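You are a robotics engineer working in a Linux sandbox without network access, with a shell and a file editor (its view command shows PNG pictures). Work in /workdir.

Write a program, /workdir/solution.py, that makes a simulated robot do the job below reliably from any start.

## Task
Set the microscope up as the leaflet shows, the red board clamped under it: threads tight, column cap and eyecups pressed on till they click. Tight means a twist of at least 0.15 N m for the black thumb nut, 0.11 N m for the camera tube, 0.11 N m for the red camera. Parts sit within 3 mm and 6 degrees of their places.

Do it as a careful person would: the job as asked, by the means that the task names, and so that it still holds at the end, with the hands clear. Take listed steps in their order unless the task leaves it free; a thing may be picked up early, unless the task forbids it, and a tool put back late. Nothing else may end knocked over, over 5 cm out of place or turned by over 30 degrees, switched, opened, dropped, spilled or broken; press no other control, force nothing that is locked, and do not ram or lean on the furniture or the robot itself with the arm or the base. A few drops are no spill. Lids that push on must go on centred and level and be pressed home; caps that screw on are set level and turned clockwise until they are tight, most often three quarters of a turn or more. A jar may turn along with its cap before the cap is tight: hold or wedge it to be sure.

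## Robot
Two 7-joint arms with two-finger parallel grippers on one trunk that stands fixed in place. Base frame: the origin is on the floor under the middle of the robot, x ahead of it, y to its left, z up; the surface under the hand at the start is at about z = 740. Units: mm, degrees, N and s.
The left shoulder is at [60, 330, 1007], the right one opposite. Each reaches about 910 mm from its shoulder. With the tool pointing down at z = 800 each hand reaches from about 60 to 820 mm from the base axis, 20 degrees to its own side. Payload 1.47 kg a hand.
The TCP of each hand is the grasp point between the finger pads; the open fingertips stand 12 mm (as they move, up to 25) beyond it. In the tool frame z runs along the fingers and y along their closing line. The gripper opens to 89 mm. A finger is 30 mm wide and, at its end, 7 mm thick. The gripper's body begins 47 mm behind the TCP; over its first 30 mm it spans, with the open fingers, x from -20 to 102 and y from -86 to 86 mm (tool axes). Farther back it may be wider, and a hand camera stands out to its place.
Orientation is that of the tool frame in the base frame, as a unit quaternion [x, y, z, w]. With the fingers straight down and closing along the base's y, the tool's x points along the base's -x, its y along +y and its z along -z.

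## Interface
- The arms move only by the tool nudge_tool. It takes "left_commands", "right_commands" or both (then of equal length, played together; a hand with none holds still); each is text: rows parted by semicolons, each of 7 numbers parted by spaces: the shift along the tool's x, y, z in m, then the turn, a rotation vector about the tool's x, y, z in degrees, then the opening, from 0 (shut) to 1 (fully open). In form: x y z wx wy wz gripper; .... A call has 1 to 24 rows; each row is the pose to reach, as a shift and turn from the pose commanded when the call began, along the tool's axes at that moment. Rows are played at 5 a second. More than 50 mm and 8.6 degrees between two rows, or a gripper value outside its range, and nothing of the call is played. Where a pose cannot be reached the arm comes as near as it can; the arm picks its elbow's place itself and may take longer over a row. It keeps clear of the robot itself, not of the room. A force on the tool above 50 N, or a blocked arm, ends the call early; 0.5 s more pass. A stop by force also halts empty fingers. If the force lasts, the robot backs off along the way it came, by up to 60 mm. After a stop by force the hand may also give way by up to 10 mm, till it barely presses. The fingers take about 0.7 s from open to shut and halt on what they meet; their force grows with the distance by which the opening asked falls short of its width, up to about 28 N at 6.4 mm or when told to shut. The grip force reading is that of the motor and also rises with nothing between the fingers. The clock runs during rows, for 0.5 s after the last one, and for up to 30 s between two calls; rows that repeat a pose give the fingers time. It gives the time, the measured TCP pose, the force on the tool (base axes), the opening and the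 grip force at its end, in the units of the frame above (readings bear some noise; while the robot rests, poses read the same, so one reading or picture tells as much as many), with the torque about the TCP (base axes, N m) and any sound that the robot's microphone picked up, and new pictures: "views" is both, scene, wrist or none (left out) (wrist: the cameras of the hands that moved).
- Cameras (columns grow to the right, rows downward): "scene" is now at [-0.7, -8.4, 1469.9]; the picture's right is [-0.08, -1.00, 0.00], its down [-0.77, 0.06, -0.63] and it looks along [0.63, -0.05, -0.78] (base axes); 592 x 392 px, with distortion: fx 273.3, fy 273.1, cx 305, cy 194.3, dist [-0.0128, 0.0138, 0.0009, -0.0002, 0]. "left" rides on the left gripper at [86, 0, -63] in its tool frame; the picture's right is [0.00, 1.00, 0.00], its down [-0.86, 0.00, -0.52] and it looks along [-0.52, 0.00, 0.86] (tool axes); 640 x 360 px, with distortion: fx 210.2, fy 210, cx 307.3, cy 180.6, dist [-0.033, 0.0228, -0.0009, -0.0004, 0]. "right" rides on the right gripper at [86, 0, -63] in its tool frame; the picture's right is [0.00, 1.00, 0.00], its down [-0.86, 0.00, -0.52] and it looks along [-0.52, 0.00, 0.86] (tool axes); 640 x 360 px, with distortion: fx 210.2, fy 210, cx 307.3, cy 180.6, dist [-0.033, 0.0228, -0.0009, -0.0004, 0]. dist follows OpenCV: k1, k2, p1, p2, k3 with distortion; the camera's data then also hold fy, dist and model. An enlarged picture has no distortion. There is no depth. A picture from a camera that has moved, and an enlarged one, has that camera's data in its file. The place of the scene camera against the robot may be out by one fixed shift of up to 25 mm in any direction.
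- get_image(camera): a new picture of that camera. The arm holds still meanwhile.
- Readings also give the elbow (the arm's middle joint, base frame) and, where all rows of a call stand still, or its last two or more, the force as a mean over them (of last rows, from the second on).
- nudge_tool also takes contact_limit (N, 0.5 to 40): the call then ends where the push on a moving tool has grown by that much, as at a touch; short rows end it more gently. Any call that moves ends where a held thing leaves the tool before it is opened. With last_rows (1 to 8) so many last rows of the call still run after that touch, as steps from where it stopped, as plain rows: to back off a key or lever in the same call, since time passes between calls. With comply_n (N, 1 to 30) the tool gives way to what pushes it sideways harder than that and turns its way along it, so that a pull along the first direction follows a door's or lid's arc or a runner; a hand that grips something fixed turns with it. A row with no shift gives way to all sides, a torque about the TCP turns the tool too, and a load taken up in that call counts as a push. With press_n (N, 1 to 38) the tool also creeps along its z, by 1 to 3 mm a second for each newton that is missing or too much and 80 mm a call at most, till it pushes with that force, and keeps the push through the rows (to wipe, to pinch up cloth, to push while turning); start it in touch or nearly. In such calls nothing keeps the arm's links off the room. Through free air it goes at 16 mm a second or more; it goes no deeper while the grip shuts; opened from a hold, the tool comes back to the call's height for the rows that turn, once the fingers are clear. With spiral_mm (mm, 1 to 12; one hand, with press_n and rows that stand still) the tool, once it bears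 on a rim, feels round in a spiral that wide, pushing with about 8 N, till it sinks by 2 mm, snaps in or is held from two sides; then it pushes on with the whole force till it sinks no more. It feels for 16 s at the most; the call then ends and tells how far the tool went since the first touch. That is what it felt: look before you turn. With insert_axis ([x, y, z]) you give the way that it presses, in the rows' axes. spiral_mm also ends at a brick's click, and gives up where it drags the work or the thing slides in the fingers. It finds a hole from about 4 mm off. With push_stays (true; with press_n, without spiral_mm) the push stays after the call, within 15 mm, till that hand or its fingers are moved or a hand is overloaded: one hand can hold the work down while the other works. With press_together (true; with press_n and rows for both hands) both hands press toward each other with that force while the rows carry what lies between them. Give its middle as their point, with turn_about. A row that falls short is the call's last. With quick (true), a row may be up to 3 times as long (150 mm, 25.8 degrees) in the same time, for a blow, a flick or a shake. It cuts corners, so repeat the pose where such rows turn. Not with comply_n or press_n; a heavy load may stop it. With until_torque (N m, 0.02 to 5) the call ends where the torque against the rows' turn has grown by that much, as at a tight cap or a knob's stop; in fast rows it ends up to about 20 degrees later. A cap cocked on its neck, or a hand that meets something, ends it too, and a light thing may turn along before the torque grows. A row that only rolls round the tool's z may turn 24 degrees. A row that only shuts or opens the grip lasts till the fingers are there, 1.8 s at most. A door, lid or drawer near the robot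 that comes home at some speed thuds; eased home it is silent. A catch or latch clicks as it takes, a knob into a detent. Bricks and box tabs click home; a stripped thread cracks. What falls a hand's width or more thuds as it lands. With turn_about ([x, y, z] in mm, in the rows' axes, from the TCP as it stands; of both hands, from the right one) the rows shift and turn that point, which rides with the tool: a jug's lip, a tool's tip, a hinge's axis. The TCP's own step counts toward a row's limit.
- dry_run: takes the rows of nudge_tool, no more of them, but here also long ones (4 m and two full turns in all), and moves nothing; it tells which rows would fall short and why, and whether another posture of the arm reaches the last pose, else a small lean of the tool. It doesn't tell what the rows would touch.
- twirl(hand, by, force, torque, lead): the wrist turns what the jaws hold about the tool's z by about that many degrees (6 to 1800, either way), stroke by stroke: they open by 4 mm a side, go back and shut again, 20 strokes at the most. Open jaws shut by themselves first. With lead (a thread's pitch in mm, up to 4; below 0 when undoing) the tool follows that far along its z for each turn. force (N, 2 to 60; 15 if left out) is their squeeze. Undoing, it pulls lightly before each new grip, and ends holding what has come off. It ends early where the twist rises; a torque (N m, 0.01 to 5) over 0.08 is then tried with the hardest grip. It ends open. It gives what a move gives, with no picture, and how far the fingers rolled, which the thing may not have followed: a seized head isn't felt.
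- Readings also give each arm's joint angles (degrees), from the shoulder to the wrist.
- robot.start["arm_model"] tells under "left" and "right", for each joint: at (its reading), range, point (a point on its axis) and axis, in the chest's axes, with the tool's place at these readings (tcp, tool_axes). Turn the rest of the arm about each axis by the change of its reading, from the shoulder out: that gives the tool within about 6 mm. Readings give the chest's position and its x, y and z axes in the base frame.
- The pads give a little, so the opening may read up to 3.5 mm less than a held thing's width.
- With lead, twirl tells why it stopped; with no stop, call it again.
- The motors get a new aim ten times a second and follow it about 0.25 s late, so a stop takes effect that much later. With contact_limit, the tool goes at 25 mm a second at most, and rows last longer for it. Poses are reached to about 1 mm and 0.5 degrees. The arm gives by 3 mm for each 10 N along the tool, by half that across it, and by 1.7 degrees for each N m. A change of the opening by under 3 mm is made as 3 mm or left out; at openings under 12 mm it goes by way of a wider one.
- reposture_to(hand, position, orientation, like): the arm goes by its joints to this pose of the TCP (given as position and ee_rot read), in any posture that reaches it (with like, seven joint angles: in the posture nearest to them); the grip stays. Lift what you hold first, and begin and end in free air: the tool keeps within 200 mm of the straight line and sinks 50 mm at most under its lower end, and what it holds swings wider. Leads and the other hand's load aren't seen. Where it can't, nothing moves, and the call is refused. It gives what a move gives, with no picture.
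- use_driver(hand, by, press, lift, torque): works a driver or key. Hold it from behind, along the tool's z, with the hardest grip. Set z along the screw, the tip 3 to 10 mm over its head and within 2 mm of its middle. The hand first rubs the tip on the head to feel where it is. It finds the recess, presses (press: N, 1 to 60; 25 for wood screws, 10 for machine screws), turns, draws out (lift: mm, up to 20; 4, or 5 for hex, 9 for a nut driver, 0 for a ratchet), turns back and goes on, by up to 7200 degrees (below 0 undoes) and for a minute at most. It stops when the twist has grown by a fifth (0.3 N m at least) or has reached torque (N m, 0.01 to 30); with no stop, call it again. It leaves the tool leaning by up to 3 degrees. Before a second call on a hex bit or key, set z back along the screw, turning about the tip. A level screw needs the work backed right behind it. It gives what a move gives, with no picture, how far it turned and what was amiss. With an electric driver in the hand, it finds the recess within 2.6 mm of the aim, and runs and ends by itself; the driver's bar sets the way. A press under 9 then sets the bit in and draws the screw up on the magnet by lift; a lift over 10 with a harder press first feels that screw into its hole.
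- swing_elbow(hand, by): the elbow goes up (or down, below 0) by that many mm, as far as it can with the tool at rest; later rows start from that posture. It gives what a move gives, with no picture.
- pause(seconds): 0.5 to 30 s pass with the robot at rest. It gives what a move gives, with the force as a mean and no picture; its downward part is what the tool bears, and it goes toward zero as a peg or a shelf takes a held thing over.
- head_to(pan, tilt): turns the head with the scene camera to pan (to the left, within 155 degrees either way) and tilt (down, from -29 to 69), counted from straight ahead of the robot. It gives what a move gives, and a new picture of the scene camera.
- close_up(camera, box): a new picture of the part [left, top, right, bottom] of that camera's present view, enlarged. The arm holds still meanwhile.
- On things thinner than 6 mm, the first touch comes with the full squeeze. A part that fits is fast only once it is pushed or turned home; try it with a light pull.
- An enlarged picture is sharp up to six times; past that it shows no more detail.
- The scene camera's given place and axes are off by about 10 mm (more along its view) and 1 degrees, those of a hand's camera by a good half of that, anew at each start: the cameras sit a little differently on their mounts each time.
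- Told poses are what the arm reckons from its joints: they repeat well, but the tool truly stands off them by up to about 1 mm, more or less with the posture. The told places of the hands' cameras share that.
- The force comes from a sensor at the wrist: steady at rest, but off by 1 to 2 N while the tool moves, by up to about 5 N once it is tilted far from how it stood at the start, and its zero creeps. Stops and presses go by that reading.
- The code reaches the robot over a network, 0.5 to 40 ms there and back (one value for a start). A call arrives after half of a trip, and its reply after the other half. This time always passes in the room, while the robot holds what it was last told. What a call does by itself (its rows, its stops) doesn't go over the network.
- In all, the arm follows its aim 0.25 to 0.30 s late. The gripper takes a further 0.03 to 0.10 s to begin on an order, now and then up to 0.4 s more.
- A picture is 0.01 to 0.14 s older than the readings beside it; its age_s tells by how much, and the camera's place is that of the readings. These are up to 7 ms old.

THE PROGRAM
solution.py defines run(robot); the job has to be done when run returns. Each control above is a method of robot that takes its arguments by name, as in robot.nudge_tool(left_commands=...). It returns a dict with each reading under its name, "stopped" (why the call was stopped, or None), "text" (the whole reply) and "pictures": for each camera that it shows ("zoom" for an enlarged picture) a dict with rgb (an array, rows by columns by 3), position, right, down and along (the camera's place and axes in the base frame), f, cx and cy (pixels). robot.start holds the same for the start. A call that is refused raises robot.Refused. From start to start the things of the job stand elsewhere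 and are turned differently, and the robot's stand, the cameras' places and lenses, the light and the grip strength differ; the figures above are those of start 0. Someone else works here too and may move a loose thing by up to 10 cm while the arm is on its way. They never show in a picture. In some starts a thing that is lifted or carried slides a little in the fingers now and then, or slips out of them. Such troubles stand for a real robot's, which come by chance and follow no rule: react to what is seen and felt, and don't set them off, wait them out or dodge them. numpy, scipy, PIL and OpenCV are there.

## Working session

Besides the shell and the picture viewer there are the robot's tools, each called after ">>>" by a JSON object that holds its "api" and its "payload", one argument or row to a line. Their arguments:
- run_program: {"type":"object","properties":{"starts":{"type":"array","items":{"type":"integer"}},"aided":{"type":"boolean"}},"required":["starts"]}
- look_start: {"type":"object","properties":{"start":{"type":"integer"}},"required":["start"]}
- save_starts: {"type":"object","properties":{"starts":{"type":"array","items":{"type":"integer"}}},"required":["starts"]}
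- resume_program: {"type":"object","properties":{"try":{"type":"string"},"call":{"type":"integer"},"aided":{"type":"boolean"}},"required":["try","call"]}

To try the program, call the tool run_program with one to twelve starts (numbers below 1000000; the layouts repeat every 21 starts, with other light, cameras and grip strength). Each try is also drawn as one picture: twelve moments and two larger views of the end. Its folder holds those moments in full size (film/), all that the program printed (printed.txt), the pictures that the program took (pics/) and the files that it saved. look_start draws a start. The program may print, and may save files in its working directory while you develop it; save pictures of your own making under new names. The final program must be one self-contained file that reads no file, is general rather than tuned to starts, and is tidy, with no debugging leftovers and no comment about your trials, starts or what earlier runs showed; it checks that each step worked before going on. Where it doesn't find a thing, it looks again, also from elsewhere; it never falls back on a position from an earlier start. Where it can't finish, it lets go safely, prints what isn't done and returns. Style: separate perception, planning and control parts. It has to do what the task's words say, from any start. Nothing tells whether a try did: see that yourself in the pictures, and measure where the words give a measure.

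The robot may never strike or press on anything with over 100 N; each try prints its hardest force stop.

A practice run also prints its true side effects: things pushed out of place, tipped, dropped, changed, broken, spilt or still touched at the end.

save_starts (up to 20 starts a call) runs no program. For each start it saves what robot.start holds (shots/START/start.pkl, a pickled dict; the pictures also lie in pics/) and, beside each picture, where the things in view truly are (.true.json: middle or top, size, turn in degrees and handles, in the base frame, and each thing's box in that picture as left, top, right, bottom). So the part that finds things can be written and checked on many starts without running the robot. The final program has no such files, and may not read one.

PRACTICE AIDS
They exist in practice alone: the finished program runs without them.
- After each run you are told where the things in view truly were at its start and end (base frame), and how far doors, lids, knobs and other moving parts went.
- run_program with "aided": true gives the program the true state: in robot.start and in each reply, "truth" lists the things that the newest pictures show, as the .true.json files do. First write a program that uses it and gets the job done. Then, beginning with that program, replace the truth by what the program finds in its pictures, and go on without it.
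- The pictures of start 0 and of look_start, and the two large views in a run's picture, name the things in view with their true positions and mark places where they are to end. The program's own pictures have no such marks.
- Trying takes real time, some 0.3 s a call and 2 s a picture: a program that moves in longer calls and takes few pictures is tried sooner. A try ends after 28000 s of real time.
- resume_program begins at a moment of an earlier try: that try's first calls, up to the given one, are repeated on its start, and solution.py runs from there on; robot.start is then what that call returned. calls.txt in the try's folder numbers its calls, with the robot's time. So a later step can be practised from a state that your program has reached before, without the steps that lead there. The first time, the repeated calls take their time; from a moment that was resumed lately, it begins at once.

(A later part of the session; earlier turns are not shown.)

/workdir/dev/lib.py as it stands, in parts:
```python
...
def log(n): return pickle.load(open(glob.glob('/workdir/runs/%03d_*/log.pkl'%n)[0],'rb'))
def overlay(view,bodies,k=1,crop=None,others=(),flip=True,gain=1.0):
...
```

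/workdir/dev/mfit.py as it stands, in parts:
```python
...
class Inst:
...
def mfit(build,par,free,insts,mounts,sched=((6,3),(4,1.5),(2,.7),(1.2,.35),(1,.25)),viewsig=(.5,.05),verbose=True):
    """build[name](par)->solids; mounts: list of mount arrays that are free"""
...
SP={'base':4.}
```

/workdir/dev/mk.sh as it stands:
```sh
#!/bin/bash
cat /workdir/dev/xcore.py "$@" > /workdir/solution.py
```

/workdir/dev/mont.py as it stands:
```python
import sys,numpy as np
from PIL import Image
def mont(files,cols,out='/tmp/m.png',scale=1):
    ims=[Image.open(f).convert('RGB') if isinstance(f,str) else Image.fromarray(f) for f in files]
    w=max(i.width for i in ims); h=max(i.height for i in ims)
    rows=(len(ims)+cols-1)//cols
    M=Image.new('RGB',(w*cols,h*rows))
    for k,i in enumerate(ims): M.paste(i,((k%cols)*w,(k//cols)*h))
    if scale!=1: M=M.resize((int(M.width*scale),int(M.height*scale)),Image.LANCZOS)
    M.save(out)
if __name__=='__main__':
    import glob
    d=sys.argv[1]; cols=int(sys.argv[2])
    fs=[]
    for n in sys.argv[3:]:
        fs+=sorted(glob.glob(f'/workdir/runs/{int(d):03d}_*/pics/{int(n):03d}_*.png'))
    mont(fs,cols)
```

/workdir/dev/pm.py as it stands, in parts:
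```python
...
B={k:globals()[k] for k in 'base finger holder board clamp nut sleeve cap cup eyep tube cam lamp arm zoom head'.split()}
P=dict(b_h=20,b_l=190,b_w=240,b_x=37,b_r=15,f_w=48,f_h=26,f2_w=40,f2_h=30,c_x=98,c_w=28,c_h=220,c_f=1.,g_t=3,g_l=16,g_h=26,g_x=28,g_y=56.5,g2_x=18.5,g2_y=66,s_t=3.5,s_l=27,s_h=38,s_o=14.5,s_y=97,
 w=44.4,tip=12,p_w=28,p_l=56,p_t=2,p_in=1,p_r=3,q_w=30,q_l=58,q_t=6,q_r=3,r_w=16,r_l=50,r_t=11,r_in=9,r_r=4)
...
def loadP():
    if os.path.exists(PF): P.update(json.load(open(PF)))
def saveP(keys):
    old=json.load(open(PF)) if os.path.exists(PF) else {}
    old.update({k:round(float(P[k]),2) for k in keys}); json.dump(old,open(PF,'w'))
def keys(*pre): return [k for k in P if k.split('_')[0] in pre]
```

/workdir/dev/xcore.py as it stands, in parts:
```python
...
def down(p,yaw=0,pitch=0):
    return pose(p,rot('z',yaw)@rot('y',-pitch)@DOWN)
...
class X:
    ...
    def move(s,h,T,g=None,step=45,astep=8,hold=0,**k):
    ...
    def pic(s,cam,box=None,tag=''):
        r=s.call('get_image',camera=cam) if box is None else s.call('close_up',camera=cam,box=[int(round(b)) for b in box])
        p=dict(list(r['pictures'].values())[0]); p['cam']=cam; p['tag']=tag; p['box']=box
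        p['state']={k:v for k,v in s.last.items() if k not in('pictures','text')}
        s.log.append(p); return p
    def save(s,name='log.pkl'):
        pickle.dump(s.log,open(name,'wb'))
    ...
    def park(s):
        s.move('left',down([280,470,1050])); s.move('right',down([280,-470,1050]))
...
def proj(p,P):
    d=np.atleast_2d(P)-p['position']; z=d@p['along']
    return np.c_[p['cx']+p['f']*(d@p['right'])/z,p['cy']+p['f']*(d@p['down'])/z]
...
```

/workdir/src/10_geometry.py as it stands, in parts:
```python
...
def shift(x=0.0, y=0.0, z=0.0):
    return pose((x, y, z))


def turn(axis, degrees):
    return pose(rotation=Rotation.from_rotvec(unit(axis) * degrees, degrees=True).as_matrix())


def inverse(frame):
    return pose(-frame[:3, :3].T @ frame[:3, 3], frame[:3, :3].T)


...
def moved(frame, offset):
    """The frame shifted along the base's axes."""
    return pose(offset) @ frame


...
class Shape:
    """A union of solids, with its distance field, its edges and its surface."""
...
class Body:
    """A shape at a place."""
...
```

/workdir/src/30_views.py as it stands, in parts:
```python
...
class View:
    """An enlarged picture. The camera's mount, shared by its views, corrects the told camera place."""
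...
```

View /tmp/m.png

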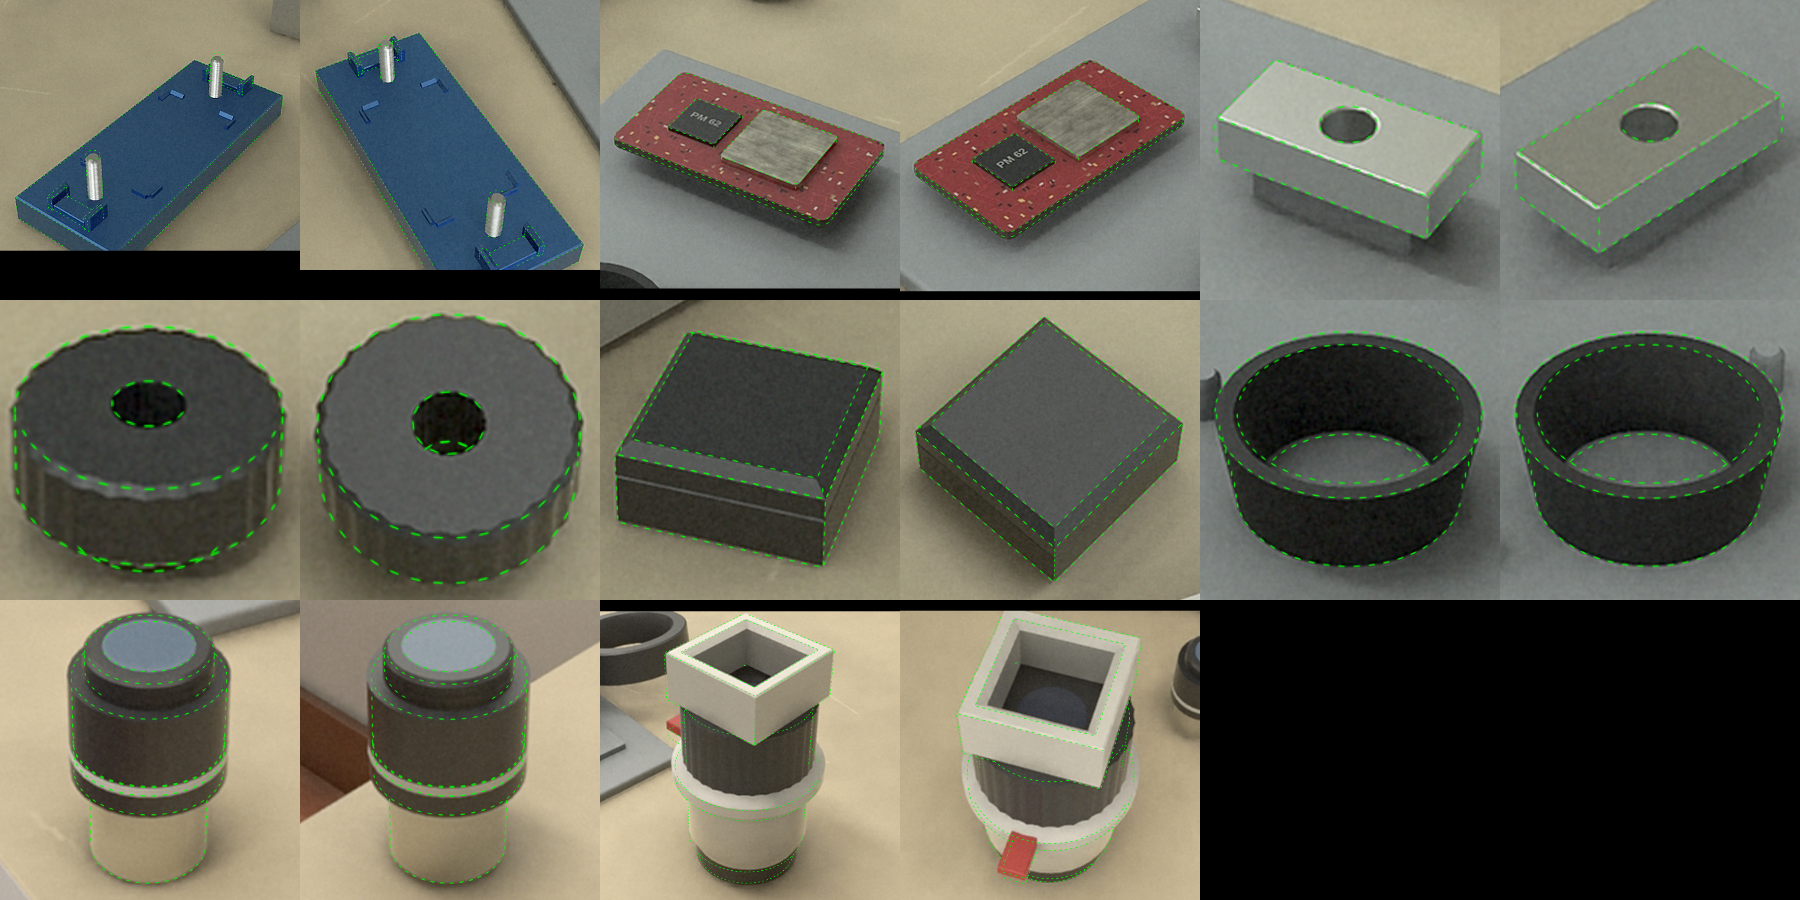

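```bash
cd /workdir/dev; cat > m5.py <<'EOF'
from pm import *
loadP()
L=log(6); M,F=pickle.load(open('M6.pkl','rb'))
V=[View(p,M[p['cam']]) for p in L]
P.update(tip=12.3); SP['finger']=1.
CAM=shift(86.17,0,-62.26)@turn(Y,-31.13)@turn(Z,90)
for h in('left','right'): M[h][:]=inverse(CAM)@shift(z=-2.9)@CAM@M[h]
I=[Inst('base',moved(F,(0,0,2.9)),[V[i] for i in range(20,36)],sig=(30,30,10,.1,.1,30))]
for a,b in((7,8),(14,15)):
    for k in(a,b): V[k].rigid=True
    I.append(Inst('finger',V[a].told@inverse(CAM),[V[a],V[b]],sig=(.01,)*6))
def at(x,y,z,yaw): return shift(x,y,z)@turn(Z,yaw)
fl=(2,2,5,.05,.05,3)
I+=[Inst('sleeve',at(646,176,740,-30),[V[i] for i in range(20,36)],fl),Inst('nut',at(498,0,740,0),[V[i] for i in range(20,36)],fl),Inst('holder',at(682,-283,740,16),[V[i] for i in list(range(20,36))+[44,45,46]],fl),Inst('cap',at(766,-430,740,0),[V[44],V[45]],fl)]
mfit(B,P,[],I,[M['left'],M['right']],sched=((3,1.5),(2,.7),(1,.25),(.6,.12)))
pickle.dump((M,I[0].frame),open('M6.pkl','wb')); saveP(['tip'])
M6=M;V6=V;L6=L
L=log(5); M,FR=pickle.load(open('M5.pkl','rb'))
V=[View(p,M[p['cam']]) for p in L]
def vs(n,V=V,L=L): return [v for v,p in zip(V,L) if p['tag'].split(' ')[0]==n]
fl=(2,2,.05,.05,.05,3)
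I={n:Inst(n,F,vs(n),fl) for n,F in FR.items()}
fr=['h_h','h_sd','h_sh','h_sy','h_ry','h_wh','h_wx','o_h','o_c','o_ch','o_cy','o_s','o_sh','o_sy','k_b','n_hd','n_hh','n_d','n_b','n_h','a_m','a_c','a_h','u_d','u_f','u_b','u_h','v_b','v_h']+keys('e')+keys('z')
mfit(B,P,fr,list(I.values()),[M['left'],M['right']],sched=((2.5,1),(2,.5),(1,.25),(.8,.2)))
saveP(fr); pickle.dump((M,{n:i.frame for n,i in I.items()}),open('M5.pkl','wb'))
J=[Inst('head',at(472,47+30,740,90),vs('head'),(9,9,.05,.05,.05,3)),Inst('arm',at(706,392,740,-19-180)@shift(54,0,0)@turn(Y,-10)@shift(0,0,3),vs('arm')),Inst('lamp',at(671,-538,740,14),vs('lamp'),(5,5,.05,.05,.05,3)),
 Inst('arm',at(552,363,740,-5-180)@shift(54,0,0),vs('arm',V6,L6)),Inst('cam',at(668,-405,740,45),vs('cam',V6,L6),(9,9,.05,.05,.05,20)),Inst('tube',at(818,-328,756,150)@turn(Y,90),vs('tube'))]
for j in J: j.body=Body(Shape(B[j.name](P),2.),j.frame)
mont([overlay(v,[i.body],k=1,crop=300,gain=1.4) for i in J for v in i.views[:3]],6)
EOF
python3 m5.py
```

```text
base [602.76 -39.05 743.13  -0.    -0.09   0.11] q [0.66 0.12]
finger [ 520.04  299.58 1050.83   -0.18  179.94    0.  ] q [0.78 0.03]
finger [ 520.82 -300.08 1050.35   -0.36  179.86    0.11] q [0.61 0.03]
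sleeve [646.37 176.98 739.44   0.01  -0.03 -29.66] q [0.67 0.21]
nut [498.38   0.47 739.44  -0.     0.    -0.08] q [0.55 0.23]
holder [ 683.48 -281.94  740.56   -0.01   -0.05   16.23] q [0.59 0.25]
cap [ 768.23 -429.2   738.96   -0.      0.     -0.27] q [0.61 0.14]
mount [ 6.74 -0.59  3.96 -0.16 -0.2   0.15]
mount [ 3.15  1.13 -3.13  0.63  0.27 -0.04]
view dev rms [0.31 0.38 0.38 0.02 0.02 0.01]
h_h=12.78(0.10) h_sd=5.96(0.09) h_sh=33.63(0.24) h_sy=44.02(0.07) h_ry=56.13(0.11) h_wh=18.62(0.19) h_wx=9.50(0.08) o_h=2.23(0.10) o_c=14.03(0.12) o_ch=3.44(0.15) o_cy=12.96(0.09) o_s=22.09(0.07) o_sh=4.29(0.11) o_sy=-8.99(0.06) k_b=3.95(0.07) n_hd=16.99(0.97) n_hh=3.74(0.48) n_d=24.28(0.11) n_b=1.07(0.46) n_h=11.81(0.44) a_m=13.65(0.12) a_c=-0.01(0.04) a_h=13.65(0.13) u_d=31.05(0.11) u_f=2.46(0.05) u_b=13.00(0.06) u_h=13.72(0.11) v_b=15.67(0.24) v_h=108.96(0.69) e_bd=23.04(0.25) e_bh=19.56(0.24) e_d=29.99(0.20) e_w0=24.25(0.25) e_w1=26.40(0.25) e_m=41.53(0.31) e_td=24.01(0.18) e_h=47.38(0.33) e_ld=17.00(0.14) z_od=47.69(0.55) z_oh=9.42(1.26) z_d=54.20(0.44) z_c0=48.70(0.40) z_f=7.90(2.02) z_cd=66.36(0.41) z_c1=54.17(0.40) z_gd=56.65(0.37) z_g1=85.39(0.51) z_w=46.30(0.30) z_h=106.85(0.59) z_b=18.84(0.15) z_tl=15.99(2.69) z_tw=9.42(0.70) z_t0=49.73(0.58) z_t1=50.06(0.56) z_tx=37.98(1.38)
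holder [ 643.9  -395.3   740.03   -0.     -0.05    7.89] q [0.75 0.1 ]
board [ 542.74 -251.67  752.99    0.     -0.01   -0.77] q [0.87 0.06]
clamp [ 540.91 -398.62  752.97   -0.01   -0.01   -0.79] q [0.79 0.1 ]
nut [ 631.97 -207.62  739.99    0.     -0.      0.05] q [0.65 0.1 ]
cap [ 501.51 -112.18  739.99    0.02   -0.   -153.07] q [0.8  0.06]
cup [ 467.9  -254.65  745.98   -0.     -0.01    0.04] q [0.64 0.08]
eyep [480.13 452.43 740.    -0.01  -0.    -6.09] q [0.71 0.08]
sleeve [894.87 179.94 740.     0.02   0.02 158.72] q [0.72 0.07]
zoom [695.01 226.45 740.     0.01  -0.02  92.09] q [0.67 0.13]
mount [ 3.25 -2.59 -0.37  0.4  -0.25  0.15]
mount [ 2.58  9.12 -1.13 -0.52  0.51 -0.07]
view dev rms [0.24 0.45 0.13 0.02 0.01 0.01]
```

View /tmp/m.png

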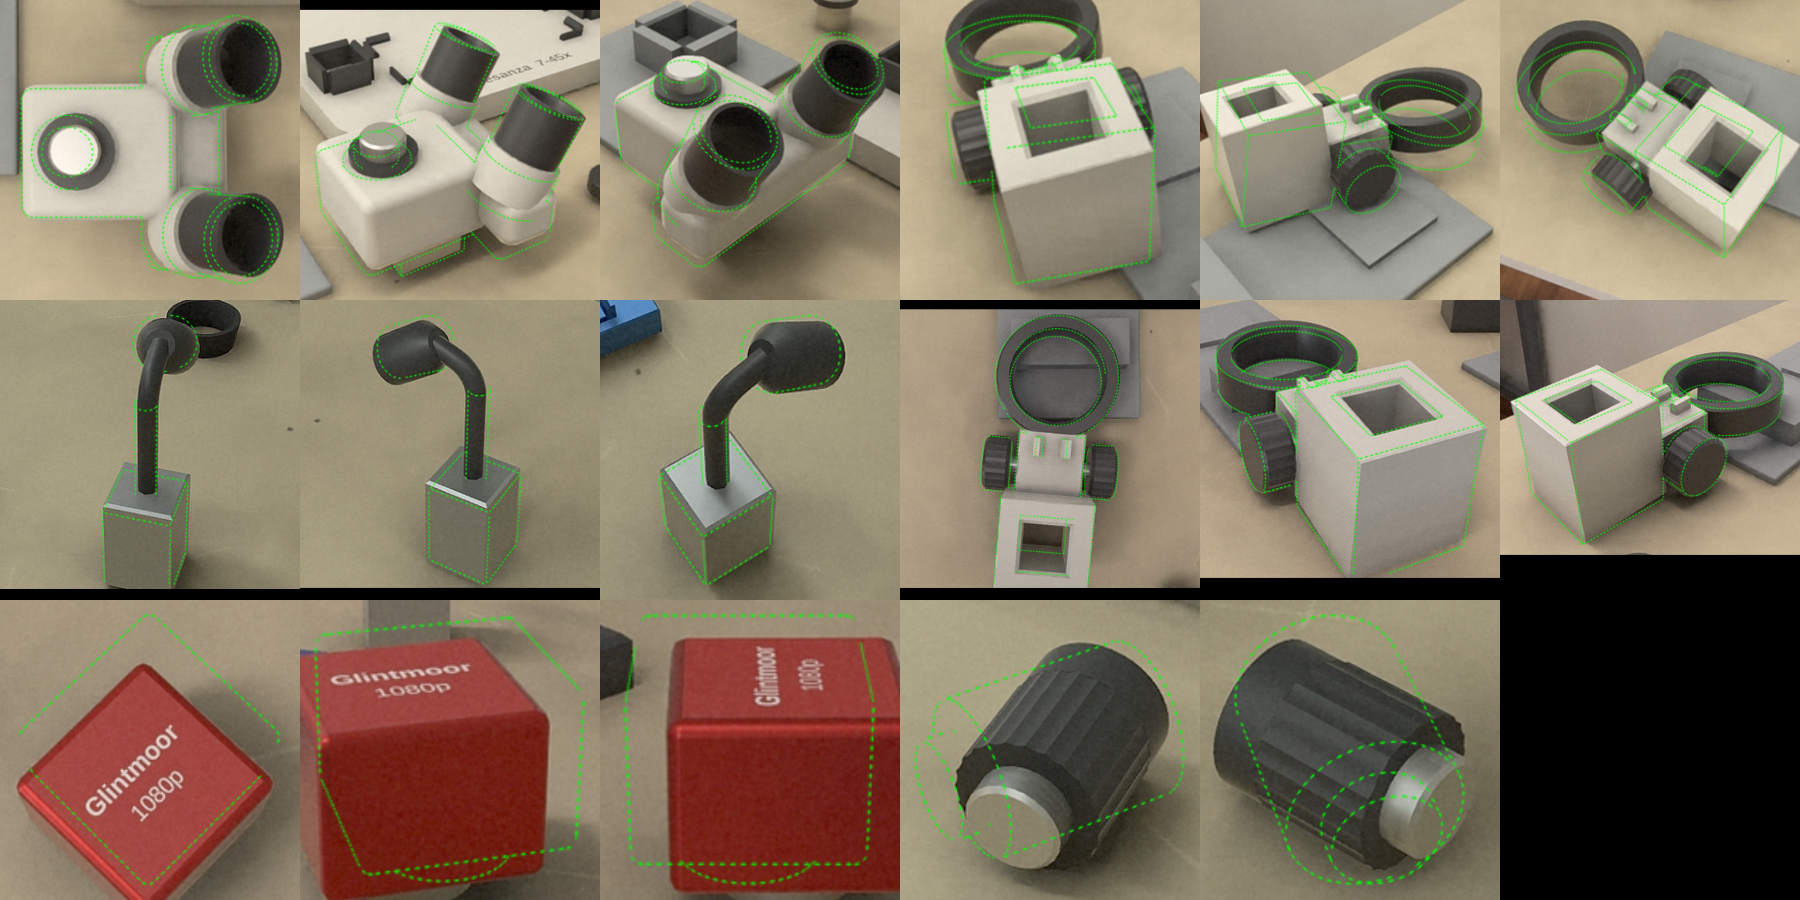

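```bash
cd /workdir/dev; cat > m6.py <<'EOF'
from pm import *
loadP()
P.update(a_m=14,a_c=2,a_h=16,n_b=3.2,n_h=13,n_d=24,z_t0=49,z_t1=53,z_tl=16,z_tx=38,z_tw=9.4,z_f=3)
saveP(['a_m','a_c','a_h','n_b','n_h','n_d','z_t0','z_t1','z_f'])
L6=log(6); M6,F=pickle.load(open('M6.pkl','rb')); V6=[View(p,M6[p['cam']]) for p in L6]
L=log(5); M,FR=pickle.load(open('M5.pkl','rb')); V=[View(p,M[p['cam']]) for p in L]
def vs(n,V=V,L=L): return [v for v,p in zip(V,L) if p['tag'].split(' ')[0]==n]
def at(x,y,z,yaw): return shift(x,y,z)@turn(Z,yaw)
P.update(d_px=16,d_bx=-26,d_b0=18,d_b1=36,d_ez=83)
J=[Inst('head',at(472.5,77,740,90),vs('head'),(9,9,.05,.05,.05,3)),Inst('lamp',at(671,-538,740,14),vs('lamp'),(5,5,.05,.05,.05,3)),
 Inst('arm',at(552,363,740,-5-180)@shift(54,0,0)@turn(Y,4)@shift(0,0,2),vs('arm',V6,L6)),Inst('cam',at(655,-405,740,45),vs('cam',V6,L6),(9,9,.05,.05,.05,20)),Inst('tube',at(820,-328,756,170)@turn(Y,90),vs('tube'),(.05,20,20,20,.05,.05)),
 Inst('arm',at(706,392,740,-19-180)@shift(54,0,0)@turn(X,-8)@turn(Y,4)@shift(0,0,5),vs('arm'))]
mfit(B,P,[],J,[],sched=((10,6),(8,4),(5,2),(3,1)),verbose=False)
fr=[k for k in keys('d','l','i','m','t') if k not in('l_a','l_e','l_n','i_h','l_w')]
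mfit(B,P,fr,J,[],sched=((3,1.2),(2,.6),(1,.3),(.8,.2)))
saveP(fr); pickle.dump([j.frame for j in J],open('J.pkl','wb'))
mont([overlay(v,[i.body],k=1,crop=300,gain=1.4) for i,n in zip(J,(6,2,4,2,2,2)) for v in i.views[-n:]],6)
EOF
python3 m6.py
```

```text
t_d=28.99(0.14) t_m=34.86(0.24) t_bd=20.11(0.27) t_h=41.43(0.24) m_rd=30.39(1.06) m_rh=7.33(0.37) m_w=45.65(0.18) m_h=43.06(0.35) m_f=3.08(0.43) l_h=37.67(0.34) l_f=-0.04(0.28) l_d=6.60(0.12) l_hx=25.06(0.19) l_hz=80.08(0.30) l_ha=124.45(0.95) l_hd=17.98(0.18) l_hl=19.72(0.52) i_w=52.19(0.07) i_b=15.15(0.06) i_nl=38.13(0.14) i_nw=40.57(0.16) i_n0=8.98(0.64) i_n1=31.15(0.13) i_rd=73.97(0.11) i_r0=12.36(0.17) i_r1=31.06(0.16) i_rx=97.07(0.12) i_rb=27.44(0.09) i_kd=34.03(0.18) i_k0=26.66(0.12) i_k1=40.60(0.10) i_kx=40.86(0.11) i_kz=16.42(0.17) i_ll=11.17(0.24) i_lw=3.76(0.19) i_lh=39.04(0.14) i_lx=54.58(0.13) i_ly=9.19(0.09) d_tw=33.81(0.56) d_th=18.97(0.47) d_l=61.04(0.22) d_w=54.08(0.21) d_h=58.15(0.41) d_x=8.98(0.90) d_f=5.97(0.43) d_bl=30.81(0.58) d_bw=98.05(0.43) d_b0=22.34(0.65) d_b1=36.81(1.15) d_bx=-27.28(0.91) d_bf=8.43(0.79) d_pd=29.82(0.15) d_ph=61.54(0.35) d_px=17.36(0.90) d_md=20.09(0.16) d_mh=68.85(0.35) d_ex=-46.73(0.89) d_ey=31.08(0.05) d_ez=81.72(0.31) d_ea=30.10(0.18) d_ed=29.78(0.08) d_el=24.39(0.13) d_eb=14.97(0.12) d_sd=34.38(0.12) d_sl=44.40(0.17)
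head [472.11  74.3  740.01   0.01   0.01  90.26] q [0.52 0.15]
lamp [ 671.98 -537.89  740.     -0.      0.01   13.72] q [0.77 0.11]
arm [500.96 366.97 741.29  -6.95   0.49 174.64] q [0.6  0.17]
cam [ 655.89 -403.65  740.     -0.     -0.     45.92] q [0.92 0.08]
tube [ 819.43 -317.28  755.99  124.52    5.87 -124.51] q [0.49 0.14]
arm [655.17 403.32 744.72  -1.15  14.12 160.51] q [0.65 0.19]
view dev rms [0.32 0.25 0.16 0.02 0.02 0.01]
```

View /tmp/m.png

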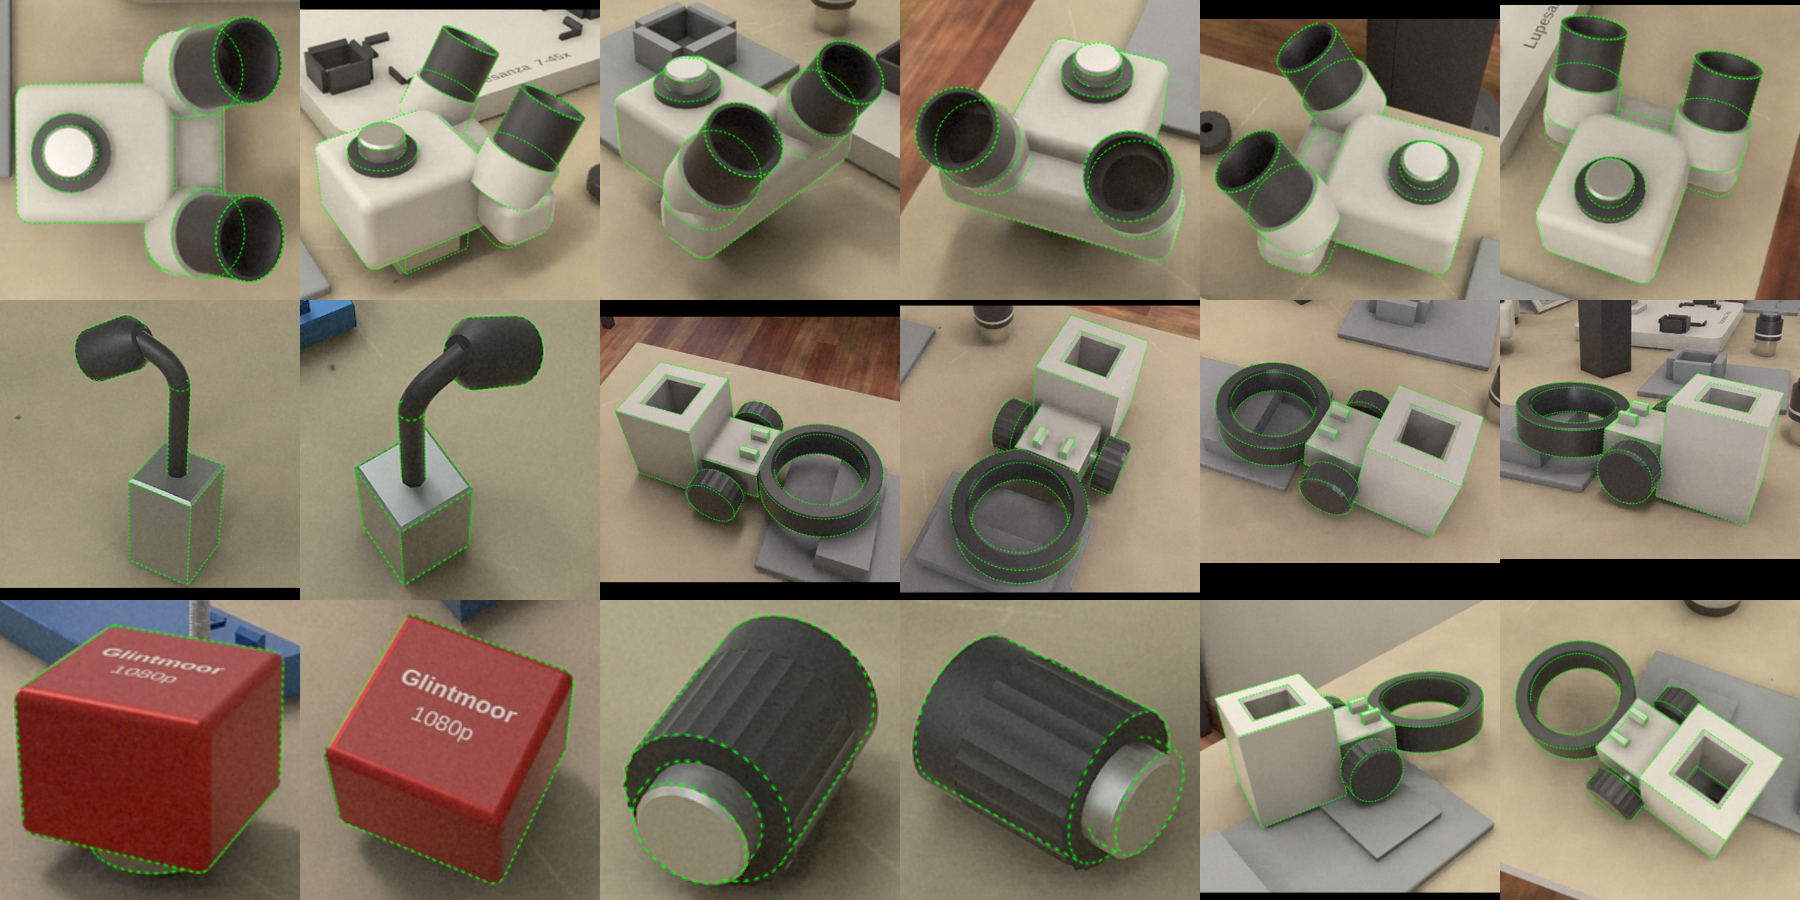

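```bash
cd /workdir/dev
cat > e4.py <<'EOF'
def run(robot):
    t0=time.time()
    x=X(robot); x.park()
    for h,ys in(('left',(510,300,90)),('right',(-560,-340,-120))):
        for k,(xx,pitch,y) in enumerate([(516,0,y) for y in ys]+[(690,8,y) for y in ys[::-1]]):
            x.move(h,down([xx,y,1050],0,pitch))
            if k==0:
                x.pic(h,[70,195,300,324],'finger'); x.pic(h,[315,195,545,324],'finger')
            x.pic(h,[125,0,489,205],'survey')
        x.move(h,down([280,470 if h=='left' else -470,1050]))
    s=robot.start['pictures']['scene']
    for y in (330,-50,-430):
        u,v=proj(s,[640,y,760])[0]; w=s['f']*.3
        x.pic('scene',[u-w,v-w*.66,u+w,v+w*.66],'scene')
    x.save(); print(round(time.time()-t0))
EOF
./mk.sh e4.py
```

```text
(no output)
```

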